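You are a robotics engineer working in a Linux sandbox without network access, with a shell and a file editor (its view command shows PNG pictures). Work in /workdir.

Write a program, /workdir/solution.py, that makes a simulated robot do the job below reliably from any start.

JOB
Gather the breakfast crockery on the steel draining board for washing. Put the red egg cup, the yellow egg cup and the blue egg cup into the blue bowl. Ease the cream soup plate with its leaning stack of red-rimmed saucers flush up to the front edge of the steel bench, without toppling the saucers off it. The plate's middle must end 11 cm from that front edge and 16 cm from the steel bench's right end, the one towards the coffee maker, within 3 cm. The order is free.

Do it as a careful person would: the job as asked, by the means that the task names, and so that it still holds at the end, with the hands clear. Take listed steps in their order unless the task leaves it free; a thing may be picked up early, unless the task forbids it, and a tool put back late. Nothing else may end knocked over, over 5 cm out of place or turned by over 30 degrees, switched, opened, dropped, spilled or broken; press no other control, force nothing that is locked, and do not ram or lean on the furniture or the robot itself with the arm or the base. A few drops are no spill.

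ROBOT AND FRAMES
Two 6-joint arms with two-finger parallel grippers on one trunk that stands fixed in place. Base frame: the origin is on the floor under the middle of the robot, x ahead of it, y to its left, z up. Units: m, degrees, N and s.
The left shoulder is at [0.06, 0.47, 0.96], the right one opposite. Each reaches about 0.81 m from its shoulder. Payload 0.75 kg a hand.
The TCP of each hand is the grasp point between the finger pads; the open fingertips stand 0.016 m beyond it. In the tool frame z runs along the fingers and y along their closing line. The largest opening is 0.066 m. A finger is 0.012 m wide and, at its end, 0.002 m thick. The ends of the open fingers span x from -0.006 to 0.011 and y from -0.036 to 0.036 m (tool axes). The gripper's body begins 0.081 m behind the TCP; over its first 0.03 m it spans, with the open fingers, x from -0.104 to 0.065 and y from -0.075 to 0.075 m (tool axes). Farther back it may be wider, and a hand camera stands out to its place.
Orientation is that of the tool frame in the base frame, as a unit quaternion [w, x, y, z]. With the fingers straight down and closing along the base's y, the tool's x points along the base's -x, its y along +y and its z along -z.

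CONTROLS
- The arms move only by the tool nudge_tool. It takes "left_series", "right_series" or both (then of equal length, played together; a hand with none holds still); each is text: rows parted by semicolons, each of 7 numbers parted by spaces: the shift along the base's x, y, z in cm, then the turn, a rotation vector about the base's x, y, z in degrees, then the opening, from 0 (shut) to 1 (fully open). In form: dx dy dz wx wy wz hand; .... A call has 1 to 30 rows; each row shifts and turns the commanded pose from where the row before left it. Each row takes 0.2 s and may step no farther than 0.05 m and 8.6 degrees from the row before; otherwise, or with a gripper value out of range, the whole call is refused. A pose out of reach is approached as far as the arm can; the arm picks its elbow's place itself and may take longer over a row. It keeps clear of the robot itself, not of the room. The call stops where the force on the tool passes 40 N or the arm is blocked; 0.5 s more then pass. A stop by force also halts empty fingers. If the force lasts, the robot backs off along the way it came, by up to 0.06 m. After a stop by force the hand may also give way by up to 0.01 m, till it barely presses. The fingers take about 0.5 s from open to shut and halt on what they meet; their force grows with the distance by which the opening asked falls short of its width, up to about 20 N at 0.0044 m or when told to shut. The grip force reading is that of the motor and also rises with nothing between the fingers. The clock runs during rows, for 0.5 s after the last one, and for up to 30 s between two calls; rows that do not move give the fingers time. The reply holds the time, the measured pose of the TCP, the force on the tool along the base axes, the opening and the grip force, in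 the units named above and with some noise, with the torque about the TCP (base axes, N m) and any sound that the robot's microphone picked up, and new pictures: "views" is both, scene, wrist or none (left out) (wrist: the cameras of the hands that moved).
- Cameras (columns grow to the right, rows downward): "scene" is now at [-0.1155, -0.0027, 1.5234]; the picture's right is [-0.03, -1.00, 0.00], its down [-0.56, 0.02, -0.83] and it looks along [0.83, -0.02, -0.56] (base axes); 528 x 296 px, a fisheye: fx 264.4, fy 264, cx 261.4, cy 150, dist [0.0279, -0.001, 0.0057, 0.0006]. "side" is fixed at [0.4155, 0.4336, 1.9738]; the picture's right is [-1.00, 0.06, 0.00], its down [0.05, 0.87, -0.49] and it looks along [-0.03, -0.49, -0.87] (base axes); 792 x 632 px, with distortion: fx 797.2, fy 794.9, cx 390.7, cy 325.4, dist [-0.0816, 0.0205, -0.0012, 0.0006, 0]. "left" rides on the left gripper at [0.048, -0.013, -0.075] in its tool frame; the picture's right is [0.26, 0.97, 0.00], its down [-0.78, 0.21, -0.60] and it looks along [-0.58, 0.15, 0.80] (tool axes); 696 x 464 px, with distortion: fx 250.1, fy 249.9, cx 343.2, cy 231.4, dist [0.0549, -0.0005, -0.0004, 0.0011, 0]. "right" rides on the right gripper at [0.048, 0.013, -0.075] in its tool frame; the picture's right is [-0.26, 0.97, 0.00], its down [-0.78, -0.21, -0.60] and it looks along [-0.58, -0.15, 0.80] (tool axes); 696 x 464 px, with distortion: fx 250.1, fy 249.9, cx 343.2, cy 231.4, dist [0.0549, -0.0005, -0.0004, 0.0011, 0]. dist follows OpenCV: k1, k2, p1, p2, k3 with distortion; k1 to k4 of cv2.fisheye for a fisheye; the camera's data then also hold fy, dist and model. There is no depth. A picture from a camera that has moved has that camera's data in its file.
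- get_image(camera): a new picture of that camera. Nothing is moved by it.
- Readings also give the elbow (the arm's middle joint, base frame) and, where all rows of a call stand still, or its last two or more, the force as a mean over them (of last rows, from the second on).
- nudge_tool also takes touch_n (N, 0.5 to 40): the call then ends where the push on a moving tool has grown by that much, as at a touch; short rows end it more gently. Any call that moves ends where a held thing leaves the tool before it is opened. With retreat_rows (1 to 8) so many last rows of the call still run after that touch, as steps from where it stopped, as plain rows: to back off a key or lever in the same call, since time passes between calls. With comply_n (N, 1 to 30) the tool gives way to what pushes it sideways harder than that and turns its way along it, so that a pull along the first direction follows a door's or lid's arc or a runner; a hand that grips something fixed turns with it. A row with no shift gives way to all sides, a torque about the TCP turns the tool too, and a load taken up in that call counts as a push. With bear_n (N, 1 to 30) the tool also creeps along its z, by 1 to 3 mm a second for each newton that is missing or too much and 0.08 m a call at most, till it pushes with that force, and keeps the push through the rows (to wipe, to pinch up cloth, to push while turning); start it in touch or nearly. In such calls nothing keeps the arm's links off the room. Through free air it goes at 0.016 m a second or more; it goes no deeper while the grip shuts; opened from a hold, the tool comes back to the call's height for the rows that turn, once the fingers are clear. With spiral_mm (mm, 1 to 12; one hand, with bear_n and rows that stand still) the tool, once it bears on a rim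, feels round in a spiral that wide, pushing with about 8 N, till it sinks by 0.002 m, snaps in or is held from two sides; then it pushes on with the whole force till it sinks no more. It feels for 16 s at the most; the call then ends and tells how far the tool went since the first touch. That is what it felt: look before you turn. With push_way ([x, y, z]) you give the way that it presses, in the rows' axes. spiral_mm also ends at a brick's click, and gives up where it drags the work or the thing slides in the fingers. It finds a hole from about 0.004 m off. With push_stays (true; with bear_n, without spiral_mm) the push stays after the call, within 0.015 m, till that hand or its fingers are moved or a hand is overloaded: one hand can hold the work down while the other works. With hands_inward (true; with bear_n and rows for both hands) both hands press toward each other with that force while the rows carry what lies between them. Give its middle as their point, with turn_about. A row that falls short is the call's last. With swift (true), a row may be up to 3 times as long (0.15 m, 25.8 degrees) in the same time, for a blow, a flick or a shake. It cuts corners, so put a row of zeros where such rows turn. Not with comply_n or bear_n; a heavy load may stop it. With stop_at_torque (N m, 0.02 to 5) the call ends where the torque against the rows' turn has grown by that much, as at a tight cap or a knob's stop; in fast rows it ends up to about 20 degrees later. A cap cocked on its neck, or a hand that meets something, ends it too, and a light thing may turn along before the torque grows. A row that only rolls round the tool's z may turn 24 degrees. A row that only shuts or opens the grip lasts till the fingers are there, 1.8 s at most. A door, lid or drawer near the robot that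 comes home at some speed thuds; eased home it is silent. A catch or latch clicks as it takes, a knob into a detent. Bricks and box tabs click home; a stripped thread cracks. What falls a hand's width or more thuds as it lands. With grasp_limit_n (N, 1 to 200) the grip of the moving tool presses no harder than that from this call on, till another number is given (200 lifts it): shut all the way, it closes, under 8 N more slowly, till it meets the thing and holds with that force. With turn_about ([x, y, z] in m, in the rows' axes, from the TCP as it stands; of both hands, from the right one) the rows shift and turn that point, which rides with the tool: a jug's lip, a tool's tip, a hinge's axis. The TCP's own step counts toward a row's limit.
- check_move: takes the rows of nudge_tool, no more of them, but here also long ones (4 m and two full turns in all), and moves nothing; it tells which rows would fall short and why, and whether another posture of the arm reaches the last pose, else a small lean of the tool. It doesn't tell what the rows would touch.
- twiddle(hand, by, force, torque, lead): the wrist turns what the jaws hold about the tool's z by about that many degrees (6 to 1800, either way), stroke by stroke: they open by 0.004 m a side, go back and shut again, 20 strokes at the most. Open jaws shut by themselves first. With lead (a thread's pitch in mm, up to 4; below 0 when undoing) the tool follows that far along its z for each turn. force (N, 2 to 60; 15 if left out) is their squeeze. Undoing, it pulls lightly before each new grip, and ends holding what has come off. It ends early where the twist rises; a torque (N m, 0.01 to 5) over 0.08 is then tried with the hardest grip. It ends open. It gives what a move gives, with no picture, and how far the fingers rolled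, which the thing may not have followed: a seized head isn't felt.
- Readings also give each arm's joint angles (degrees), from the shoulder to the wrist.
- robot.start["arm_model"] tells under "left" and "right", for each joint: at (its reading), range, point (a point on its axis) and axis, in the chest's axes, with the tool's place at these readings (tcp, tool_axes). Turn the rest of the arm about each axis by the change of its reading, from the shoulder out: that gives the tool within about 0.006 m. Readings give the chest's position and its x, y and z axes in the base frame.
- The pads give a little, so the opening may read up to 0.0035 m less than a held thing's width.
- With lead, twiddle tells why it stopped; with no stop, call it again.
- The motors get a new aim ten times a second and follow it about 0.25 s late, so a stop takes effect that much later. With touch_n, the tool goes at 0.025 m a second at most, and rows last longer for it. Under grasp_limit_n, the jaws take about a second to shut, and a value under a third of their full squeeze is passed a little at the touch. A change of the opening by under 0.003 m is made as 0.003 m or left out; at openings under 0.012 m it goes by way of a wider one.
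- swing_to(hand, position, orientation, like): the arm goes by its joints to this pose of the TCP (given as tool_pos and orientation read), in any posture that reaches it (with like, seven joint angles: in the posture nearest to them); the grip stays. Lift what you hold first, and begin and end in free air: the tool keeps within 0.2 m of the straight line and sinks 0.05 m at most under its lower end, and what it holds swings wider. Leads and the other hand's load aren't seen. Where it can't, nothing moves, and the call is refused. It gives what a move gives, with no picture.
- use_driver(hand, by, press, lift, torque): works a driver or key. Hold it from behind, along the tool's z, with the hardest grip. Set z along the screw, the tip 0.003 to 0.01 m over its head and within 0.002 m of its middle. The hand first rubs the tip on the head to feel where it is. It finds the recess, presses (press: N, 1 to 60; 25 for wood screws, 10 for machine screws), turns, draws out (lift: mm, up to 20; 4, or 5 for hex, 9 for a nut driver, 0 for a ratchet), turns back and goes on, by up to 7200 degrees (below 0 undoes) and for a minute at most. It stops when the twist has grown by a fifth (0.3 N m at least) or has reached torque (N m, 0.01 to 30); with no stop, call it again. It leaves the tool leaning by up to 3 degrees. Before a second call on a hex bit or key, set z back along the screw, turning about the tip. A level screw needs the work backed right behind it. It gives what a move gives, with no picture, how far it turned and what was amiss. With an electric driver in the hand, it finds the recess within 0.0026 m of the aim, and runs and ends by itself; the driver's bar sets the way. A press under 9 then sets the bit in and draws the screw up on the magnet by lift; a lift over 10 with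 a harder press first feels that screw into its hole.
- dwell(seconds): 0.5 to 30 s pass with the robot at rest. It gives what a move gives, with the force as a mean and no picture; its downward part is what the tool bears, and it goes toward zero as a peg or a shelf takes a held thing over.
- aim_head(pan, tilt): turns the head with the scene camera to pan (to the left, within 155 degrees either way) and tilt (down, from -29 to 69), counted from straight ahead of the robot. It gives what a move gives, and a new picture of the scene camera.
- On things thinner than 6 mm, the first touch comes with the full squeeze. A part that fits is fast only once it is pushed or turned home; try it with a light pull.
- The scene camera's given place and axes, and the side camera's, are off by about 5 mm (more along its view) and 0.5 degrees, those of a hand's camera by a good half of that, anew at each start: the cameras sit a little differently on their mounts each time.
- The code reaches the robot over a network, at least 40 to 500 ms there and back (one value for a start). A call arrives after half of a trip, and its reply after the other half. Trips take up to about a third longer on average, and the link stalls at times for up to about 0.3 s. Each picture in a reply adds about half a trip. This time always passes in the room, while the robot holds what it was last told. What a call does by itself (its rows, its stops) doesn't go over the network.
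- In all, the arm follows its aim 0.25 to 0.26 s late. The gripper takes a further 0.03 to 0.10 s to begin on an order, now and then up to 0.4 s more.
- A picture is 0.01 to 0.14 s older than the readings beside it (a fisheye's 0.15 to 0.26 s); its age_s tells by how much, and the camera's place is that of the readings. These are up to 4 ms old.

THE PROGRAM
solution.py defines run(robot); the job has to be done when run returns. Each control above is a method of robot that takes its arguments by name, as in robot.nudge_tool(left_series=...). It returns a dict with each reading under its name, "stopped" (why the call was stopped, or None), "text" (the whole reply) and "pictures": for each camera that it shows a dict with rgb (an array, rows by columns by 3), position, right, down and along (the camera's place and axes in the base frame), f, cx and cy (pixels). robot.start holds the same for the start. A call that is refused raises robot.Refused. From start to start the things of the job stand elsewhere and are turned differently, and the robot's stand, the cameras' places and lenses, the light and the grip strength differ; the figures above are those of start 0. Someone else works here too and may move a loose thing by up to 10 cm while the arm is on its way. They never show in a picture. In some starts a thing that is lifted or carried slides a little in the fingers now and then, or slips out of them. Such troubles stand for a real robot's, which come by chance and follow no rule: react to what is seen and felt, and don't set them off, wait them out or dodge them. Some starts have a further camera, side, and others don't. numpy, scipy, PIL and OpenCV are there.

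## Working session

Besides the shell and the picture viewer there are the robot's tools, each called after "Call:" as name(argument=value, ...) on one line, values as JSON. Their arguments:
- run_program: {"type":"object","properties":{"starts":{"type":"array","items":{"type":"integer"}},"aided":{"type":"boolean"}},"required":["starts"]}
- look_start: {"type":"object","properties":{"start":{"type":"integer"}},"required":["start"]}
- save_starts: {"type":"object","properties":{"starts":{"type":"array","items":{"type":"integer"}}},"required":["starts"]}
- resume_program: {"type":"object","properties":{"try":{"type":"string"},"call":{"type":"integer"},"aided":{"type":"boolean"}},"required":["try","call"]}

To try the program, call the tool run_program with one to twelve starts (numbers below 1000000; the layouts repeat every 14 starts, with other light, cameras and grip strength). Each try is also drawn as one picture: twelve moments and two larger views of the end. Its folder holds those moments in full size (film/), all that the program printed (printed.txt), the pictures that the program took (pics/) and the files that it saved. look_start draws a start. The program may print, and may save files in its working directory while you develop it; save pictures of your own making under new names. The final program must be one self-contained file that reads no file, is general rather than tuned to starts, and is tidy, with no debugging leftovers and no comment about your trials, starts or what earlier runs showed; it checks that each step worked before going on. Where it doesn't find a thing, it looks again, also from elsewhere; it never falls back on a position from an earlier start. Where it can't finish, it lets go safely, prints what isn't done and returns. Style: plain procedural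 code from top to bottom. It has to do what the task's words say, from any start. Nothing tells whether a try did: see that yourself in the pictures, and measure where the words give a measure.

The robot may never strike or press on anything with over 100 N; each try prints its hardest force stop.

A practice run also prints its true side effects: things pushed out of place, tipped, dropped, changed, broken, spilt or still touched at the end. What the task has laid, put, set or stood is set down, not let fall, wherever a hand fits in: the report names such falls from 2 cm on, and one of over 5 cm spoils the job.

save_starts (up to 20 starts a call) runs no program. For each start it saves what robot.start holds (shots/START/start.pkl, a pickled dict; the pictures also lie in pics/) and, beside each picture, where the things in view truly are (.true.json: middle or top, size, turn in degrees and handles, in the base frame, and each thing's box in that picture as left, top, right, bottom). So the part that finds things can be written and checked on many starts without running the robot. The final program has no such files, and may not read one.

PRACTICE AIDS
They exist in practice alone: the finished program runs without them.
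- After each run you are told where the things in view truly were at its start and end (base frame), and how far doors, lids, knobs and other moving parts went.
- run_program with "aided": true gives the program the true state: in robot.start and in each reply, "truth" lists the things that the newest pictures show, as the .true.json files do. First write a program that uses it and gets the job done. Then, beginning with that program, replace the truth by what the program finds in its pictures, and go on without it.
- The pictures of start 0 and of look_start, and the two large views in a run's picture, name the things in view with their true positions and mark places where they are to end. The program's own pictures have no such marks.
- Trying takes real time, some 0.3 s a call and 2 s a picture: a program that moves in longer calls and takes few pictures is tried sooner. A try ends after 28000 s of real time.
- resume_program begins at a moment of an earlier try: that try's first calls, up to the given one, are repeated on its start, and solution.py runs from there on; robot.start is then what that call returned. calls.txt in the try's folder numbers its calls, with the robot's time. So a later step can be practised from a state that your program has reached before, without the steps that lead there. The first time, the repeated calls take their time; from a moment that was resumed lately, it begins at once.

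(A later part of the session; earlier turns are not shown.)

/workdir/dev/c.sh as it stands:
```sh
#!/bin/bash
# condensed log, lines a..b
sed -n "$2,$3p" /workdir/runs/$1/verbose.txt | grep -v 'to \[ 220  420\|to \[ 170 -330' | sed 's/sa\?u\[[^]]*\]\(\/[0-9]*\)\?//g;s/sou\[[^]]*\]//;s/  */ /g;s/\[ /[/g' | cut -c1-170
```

View /workdir/start0/pics/000_side.png

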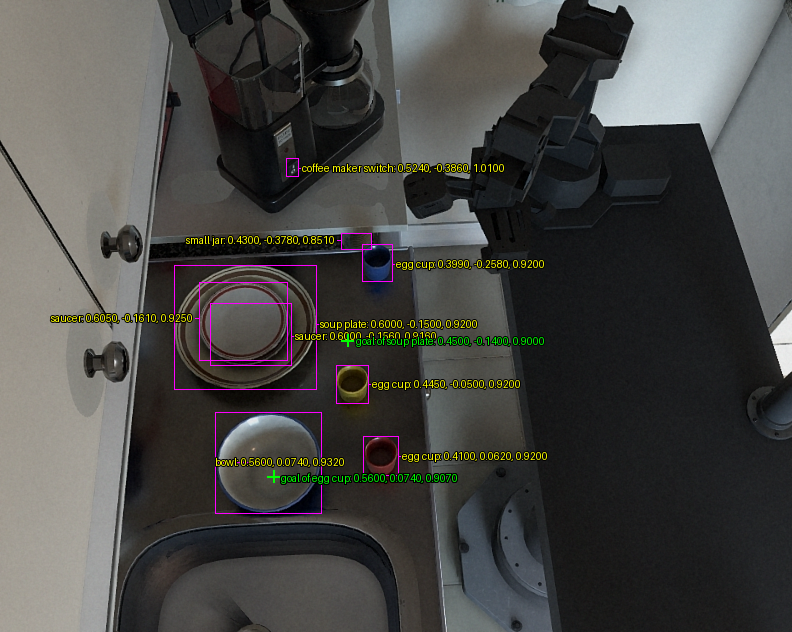

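```bash
cd /workdir; ls runs; cat dev/sim2.py; cat dev/viz.py; cat dev/t18.py; dev/c.sh 010_start2 1 90
```

```text
002_start0
003_start0
004_start10
004_start4
004_start6
005_start3
005_start4
007_start3
008_start0
009_start0
010_start0
010_start1
010_start2
010_start4
010_start6
010_start9
from sim import *
def lower(m,d,i,xy,z,tip):
    # from above, stop at first contact or at z
    q=Ro.from_rotvec([-tip[1],tip[0],0]).as_quat(); o=7+7*i; hit=0
    for zz in np.arange(0.1,z,-0.001):
        d.qpos[o:o+7]=[d.qpos[0]+xy[0],d.qpos[1]+xy[1],zz,q[3],*q[:3]]; d.qvel[:]=0; mujoco.mj_forward(m,d)
        B=[(m.geom_bodyid[c.geom1],m.geom_bodyid[c.geom2]) for c in d.contact]; B=[b for b in B if i+2 in b]
        if B: hit=2 if any(min(b)>1 for b in B) else 1; break
    d.qpos[o+2]+=0.001; mujoco.mj_step(m,d,700); return zz,hit
def trial(m,rng,th2,th3,rho2,rho3,lean,err=0.003):
    d=mujoco.MjData(m); e=lambda:rng.normal(size=2)*err; t=lambda:rng.normal(size=2)*0.06; a0=rng.uniform(0,360)
    zw=lambda r:np.interp(r+0.0195-0.02*np.sin(lean),*np.array(PROF).T)+0.02+0.003+rng.normal()*0.003
    lower(m,d,0,0.022*H(a0)+e(),0.036,t())
    z2,k2=lower(m,d,1,rho2*H(a0+th2)+e(),zw(rho2),t()+lean*H(a0+th2)); f2=z2-state(d,1)[0][2]
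    if th3 is None:
        P=np.array([(state(d,i)[0]+0.012*state(d,i)[1])[:2]+2*e() for i in (0,1)]); A=np.arange(0,360,10)
        a=A[np.argmax([np.linalg.norm(rho3*H(a)-P,axis=1).min() for a in A])]
    else: a=a0+th3
    z3,k3=lower(m,d,2,rho3*H(a)+e(),zw(rho3),t()+lean*H(a)); S=[state(d,i) for i in range(3)]
    return max(s[0][2] for s in S),max(np.hypot(*s[0][:2]) for s in S),f2,z3-S[2][0][2],k2==2,k3==2
def job(a):
    mu,*p=a; m=model(mu); rng=np.random.default_rng(1); R=np.array([trial(m,rng,*p) for _ in range(60)])
    return '%-38s zmax med %.0f p90 %.0f max %.0f >58: %2.0f%% | rmax %.0f fall2 %.0f max %.0f fall3 %.0f max %.0f | on cup %.0f%% %.0f%%'%(a,*np.quantile(R[:,0],[.5,.9,1])*1000,100*(R[:,0]>.058).mean(),R[:,1].max()*1000,np.median(R[:,2])*1000,R[:,2].max()*1000,np.median(R[:,3])*1000,R[:,3].max()*1000,100*R[:,4].mean(),100*R[:,5].mean())
if __name__=='__main__':
    from multiprocessing import Pool
    C=[(mu,a,b,r2,r3,l) for mu in (0.35,) for a,b in ((180,-90),(150,-105),(130,-120),(180,None),(150,None),(130,None)) for r2,r3,l in ((0.036,0.036,0),(0.039,0.039,0),(0.04,0.04,0.3))]
    for r in Pool().imap(job,C): print(r,flush=True)
def dots(im,p,P,col=(0,255,0)):
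    for u,v in project(p,P).reshape(-1,2):
        if abs(u)<3000 and abs(v)<3000: cv2.circle(im,(int(round(u*8)),int(round(v*8))),6,col,-1,cv2.LINE_AA,3)
def draw_cup(im,p,x,col=(0,255,0)):
    x=np.array(x)[None]; a=tipped(x); dots(im,p,cup_outlines(p['position'],x[:,:3],a)[0],col); dots(im,p,circles(x[:,:3]+a*0.02,a,CUP_TOP-CUP_WALL,24)[0],col)
def draw_dish(im,p,x,r,col=(0,255,0)):
    x=np.array(x)[None]; dots(im,p,circles(x[:,:3],tipped(x),r,64)[0],col)
exec(open('p_head.py').read()+open('p_move.py').read()+open('p_see.py').read()+open('p_job.py').read())
import pickle
np.set_printoptions(precision=0,suppress=True,linewidth=160)
for run,ks in (('010_start4',[(1,'red'),(3,'red'),(5,'yellow'),(7,'yellow'),(11,'yellow'),(12,'yellow')]),('010_start6',[(1,'red'),(3,'red'),(93,'red')]),('010_start1',[(1,'red'),(3,'red'),(14,'yellow')]),('010_start0',[(26,'blue'),(27,'blue'),(28,'blue'),(29,'blue')])):
    L=pickle.load(open(f'../runs/{run}/log.pkl','rb'))
    for k,c in ks:
        p=L[k]['pic']; f=[f for f in L[k]['fits'] if f[0]=='cup'][0]; g=f[2]
        centres=grid(span(g[0],.128,.004),span(g[1],.128,.004),span(max(.92,g[2]),.016,.004))
        a=cup_from_close(p,c,centres,[(0,0)]); b=cup_from_close(p,c,centres,[np.pi/2*heading(y)[:2] for y in range(0,360,30)])
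        print(run,k,'old %.2f up %.2f'%(f[3],a[1]),(a[0]-g)[:3]*1000,'lying %.2f'%b[1],(b[0]-g)[:3]*1000,np.degrees(b[0][3:]))
 look 0 scene egg[305 -252 920] bow[515 69 932] egg[357 1 920] egg[279 -37 920] 
 scene True [242 -293] {'plate': [502, -145], 'bowl': [519, 74], 'red': [362, 5], 'yellow': [283, -33], 'blue': [307, -248]} [0.65, 0.86, 0.81] set() way [-150 12]
pick_cup left yellow 25
 l t15 to [262 13 1036] tilt25 err [1 -1 -9] F15 w66.1 
 look 1 left egg[305 -252 920] bow[515 69 932] egg[357 1 920] egg[279 -37 920] 
 camera left [-1 4 -4]
 cup yellow [280 -33 922] [-1. 1.] 0.99 err [1 4 2]
 l t17 to [270 -10 988] tilt25 err [-2 0 -8] F6 w66.1 
 l t18 to [270 -10 988] tilt25 err [0 0 -7] F9 w66.1 
 l t19 to [270 -10 988] tilt25 err [0 0 0] F9 w66.1 
 look 2 left egg[305 -252 920] bow[515 69 932] egg[357 1 920] egg[279 -37 920] 
 camera left [-2 4 -3]
 cup yellow [281 -35 921] [-1. -0.] 0.92 err [2 2 1]
 l t22 to [281 -35 937] tilt25 err [-2 2 -3] F16 w66.1 
 l t23 to [281 -35 937] tilt25 err [1 -1 0] F18 w66.1 
 look 3 left egg[305 -252 920] bow[515 69 932] egg[357 1 920] egg[279 -37 920] 
 cup yellow [281 -36 921] [-1. -0.] 0.81 err [2 1 1]
set_in_bowl left
 l t28 to [272 -14 1020] tilt25 err [2 -4 1] F8 w41.8 
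 l t31 to [497 93 1030] tilt25 err [1 -2 0] F23 w41.8 
 look 4 left egg[305 -252 920] bow[515 69 932] egg[357 1 920] egg[496 91 1014]/1 
 dish bowl [517 70 962] 0.50 err [2 1 -2]
 cup yellow [498 91 1014] [-2. -1.] 0.71 err [2 0 0]
 l t34 to [533 85 1020] tilt25 err [2 0 -2] F28 w41.8 
 look 5 left egg[305 -252 920] bow[515 69 932] egg[357 1 920] egg[533 84 1001] 
 dish bowl [517 71 962] 0.56 err [2 2 -2]
 cup yellow [535 85 1002] [-1. -2.] 0.62 err [2 1 1]
 l t38 to [541 79 956] tilt25 err [0 0 -1] F10 w41.8 
 look 6 left egg[305 -252 920] bow[516 70 932] egg[357 1 920] egg[539 79 938] 
 dish bowl [522 71 960] 0.43 err [6 1 -3]
let_go left
 l t43 to [525 92 1020] tilt25 err [4 -1 2] F8 w53.8 
 l t45 to [485 103 1070] tilt25 err [1 2 7] F23 w53.8 
 look 7 left egg[305 -252 920] bow[517 70 932] egg[357 1 920] egg[527 79 924] 
 camera left [-2 4 -2]
 dish bowl [518 73 961] 0.69 err [1 3 -3]
 mouth yellow [526 84 927] [-1. -2.] 1.26 err [-1 5 3]
 look 8 scene egg[305 -252 920] bow[517 70 932] egg[357 1 920] egg[527 79 924] 
 scene False [242 -293] {'plate': [502, -145], 'bowl': [518, 73], 'red': [362, 5], 'blue': [307, -248]} [0.65, 0.86, 0.81] {'yellow'} way 
 look 9 scene egg[305 -252 920] bow[517 70 932] egg[357 1 920] egg[527 79 924] 
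 scene False [242 -294] {'plate': [503, -147], 'bowl': [518, 73], 'red': [362, 5], 'blue': [307, -248]} [0.65, 0.86, 0.81] {'yellow'} way 
 look 10 scene egg[305 -252 920] bow[517 70 932] egg[357 1 920] egg[527 79 924] 
 scene False [239 -292] {'plate': [501, -144], 'bowl': [518, 73], 'red': [362, 5], 'blue': [307, -248]} [0.65, 0.86, 0.81] {'yellow'} way 
 look 11 scene egg[305 -252 920] bow[517 70 932] egg[357 1 920] egg[527 79 924] 
 scene False [241 -293] {'plate': [502, -145], 'bowl': [518, 73], 'red': [362, 5], 'blue': [307, -248]} [0.65, 0.86, 0.81] {'yellow'} way 
 look 12 scene egg[305 -252 920] bow[517 70 932] egg[357 1 920] egg[527 79 924] 
 scene False [243 -294] {'plate': [503, -147], 'bowl': [518, 73], 'red': [362, 5], 'blue': [307, -248]} [0.65, 0.86, 0.81] {'yellow'} way 
 look 13 scene egg[305 -252 920] bow[517 70 932] egg[357 1 920] egg[527 79 924] 
 scene False [240 -292] {'plate': [501, -144], 'bowl': [518, 73], 'red': [362, 5], 'blue': [307, -248]} [0.65, 0.86, 0.81] {'yellow'} way 
 look 14 scene egg[305 -252 920] bow[517 70 932] egg[357 1 920] egg[527 79 924] 
 scene False [241 -293] {'plate': [502, -145], 'bowl': [518, 73], 'red': [362, 5], 'blue': [307, -248]} [0.65, 0.86, 0.81] {'yellow'} way 
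 look 15 scene egg[305 -252 920] bow[517 70 932] egg[357 1 920] egg[527 79 924] 
 scene False [243 -294] {'plate': [503, -147], 'bowl': [518, 73], 'red': [362, 5], 'blue': [307, -248]} [0.65, 0.86, 0.81] {'yellow'} way 
 look 16 scene egg[305 -252 920] bow[517 70 932] egg[357 1 920] egg[527 79 924] 
 scene False [239 -292] {'plate': [500, -144], 'bowl': [518, 73], 'red': [362, 5], 'blue': [307, -248]} [0.65, 0.86, 0.81] {'yellow'} way 
 look 17 scene egg[305 -252 920] bow[517 70 932] egg[357 1 920] egg[527 79 924] 
 scene False [242 -293] {'plate': [502, -145], 'bowl': [518, 73], 'red': [362, 5], 'blue': [307, -248]} [0.65, 0.86, 0.81] {'yellow'} way 
 look 18 scene egg[305 -252 920] bow[517 70 932] egg[357 1 920] egg[527 79 924] 
 scene False [243 -295] {'plate': [503, -147], 'bowl': [518, 73], 'red': [362, 5], 'blue': [307, -248]} [0.65, 0.86, 0.81] {'yellow'} way 
 look 19 scene egg[305 -252 920] bow[517 70 932] egg[357 1 920] egg[527 79 924] 
 scene False [239 -291] {'plate': [500, -144], 'bowl': [518, 73], 'red': [362, 5], 'blue': [307, -248]} [0.65, 0.86, 0.81] {'yellow'} way 
 look 20 scene egg[305 -252 920] bow[517 70 932] egg[357 1 920] egg[527 79 924] 
 scene False [241 -293] {'plate': [502, -145], 'bowl': [518, 73], 'red': [362, 5], 'blue': [307, -248]} [0.65, 0.86, 0.81] {'yellow'} way 
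 look 21 scene egg[305 -252 920] bow[517 70 932] egg[357 1 920] egg[527 79 924] 
 scene False [243 -294] {'plate': [503, -147], 'bowl': [518, 73], 'red': [362, 5], 'blue': [307, -248]} [0.65, 0.86, 0.81] {'yellow'} way 
 look 22 scene egg[305 -252 920] bow[517 70 932] egg[357 1 920] egg[527 79 924] 
 scene False [239 -292] {'plate': [501, -144], 'bowl': [518, 73], 'red': [362, 5], 'blue': [307, -248]} [0.65, 0.86, 0.81] {'yellow'} way 
 look 23 scene egg[305 -252 920] bow[517 70 932] egg[357 1 920] egg[527 79 924] 
 scene False [242 -293] {'plate': [502, -145], 'bowl': [518, 73], 'red': [362, 5], 'blue': [307, -248]} [0.65, 0.86, 0.81] {'yellow'} way 
 look 24 scene egg[305 -252 920] bow[517 70 932] egg[357 1 920] egg[527 79 924] 
 scene False [243 -294] {'plate': [503, -147], 'bowl': [518, 73], 'red': [362, 5], 'blue': [307, -248]} [0.65, 0.86, 0.81] {'yellow'} way 
 look 25 scene egg[305 -252 920] bow[517 70 932] egg[357 1 920] egg[527 79 924] 
 scene False [239 -292] {'plate': [501, -144], 'bowl': [518, 73], 'red': [362, 5], 'blue': [307, -248]} [0.65, 0.86, 0.81] {'yellow'} way 
 look 26 scene egg[305 -252 920] bow[517 70 932] egg[357 1 920] egg[527 79 924] 
 scene False [241 -293] {'plate': [502, -145], 'bowl': [518, 73], 'red': [362, 5], 'blue': [307, -248]} [0.65, 0.86, 0.81] {'yellow'} way 
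 look 27 scene egg[305 -252 920] bow[517 70 932] egg[357 1 920] egg[527 79 924] 
 scene False [243 -294] {'plate': [503, -147], 'bowl': [518, 73], 'red': [362, 5], 'blue': [307, -248]} [0.65, 0.86, 0.81] {'yellow'} way 
 look 28 scene egg[305 -252 920] bow[517 70 932] egg[357 1 920] egg[527 79 924] 
 scene False [239 -291] {'plate': [500, -144], 'bowl': [518, 73], 'red': [362, 5], 'blue': [307, -248]} [0.65, 0.86, 0.81] {'yellow'} way 
 look 29 scene egg[305 -252 920] bow[517 70 932] egg[357 1 920] egg[527 79 924] 
 scene False [241 -292] {'plate': [502, -145], 'bowl': [518, 73], 'red': [362, 5], 'blue': [307, -248]} [0.65, 0.86, 0.81] {'yellow'} way 
 look 30 scene egg[305 -252 920] bow[517 70 932] egg[357 1 920] egg[527 79 924] 
 scene False [243 -294] {'plate': [503, -147], 'bowl': [518, 73], 'red': [362, 5], 'blue': [307, -248]} [0.65, 0.86, 0.81] {'yellow'} way 
 look 31 scene egg[305 -252 920] bow[517 70 932] egg[357 1 920] egg[527 79 924] 
 scene False [244 -294] {'plate': [500, -144], 'bowl': [518, 73], 'red': [362, 5], 'blue': [307, -248]} [0.65, 0.86, 0.81] {'yellow'} way 
 look 32 scene egg[305 -252 920] bow[517 70 932] egg[357 1 920] egg[527 79 924] 
```

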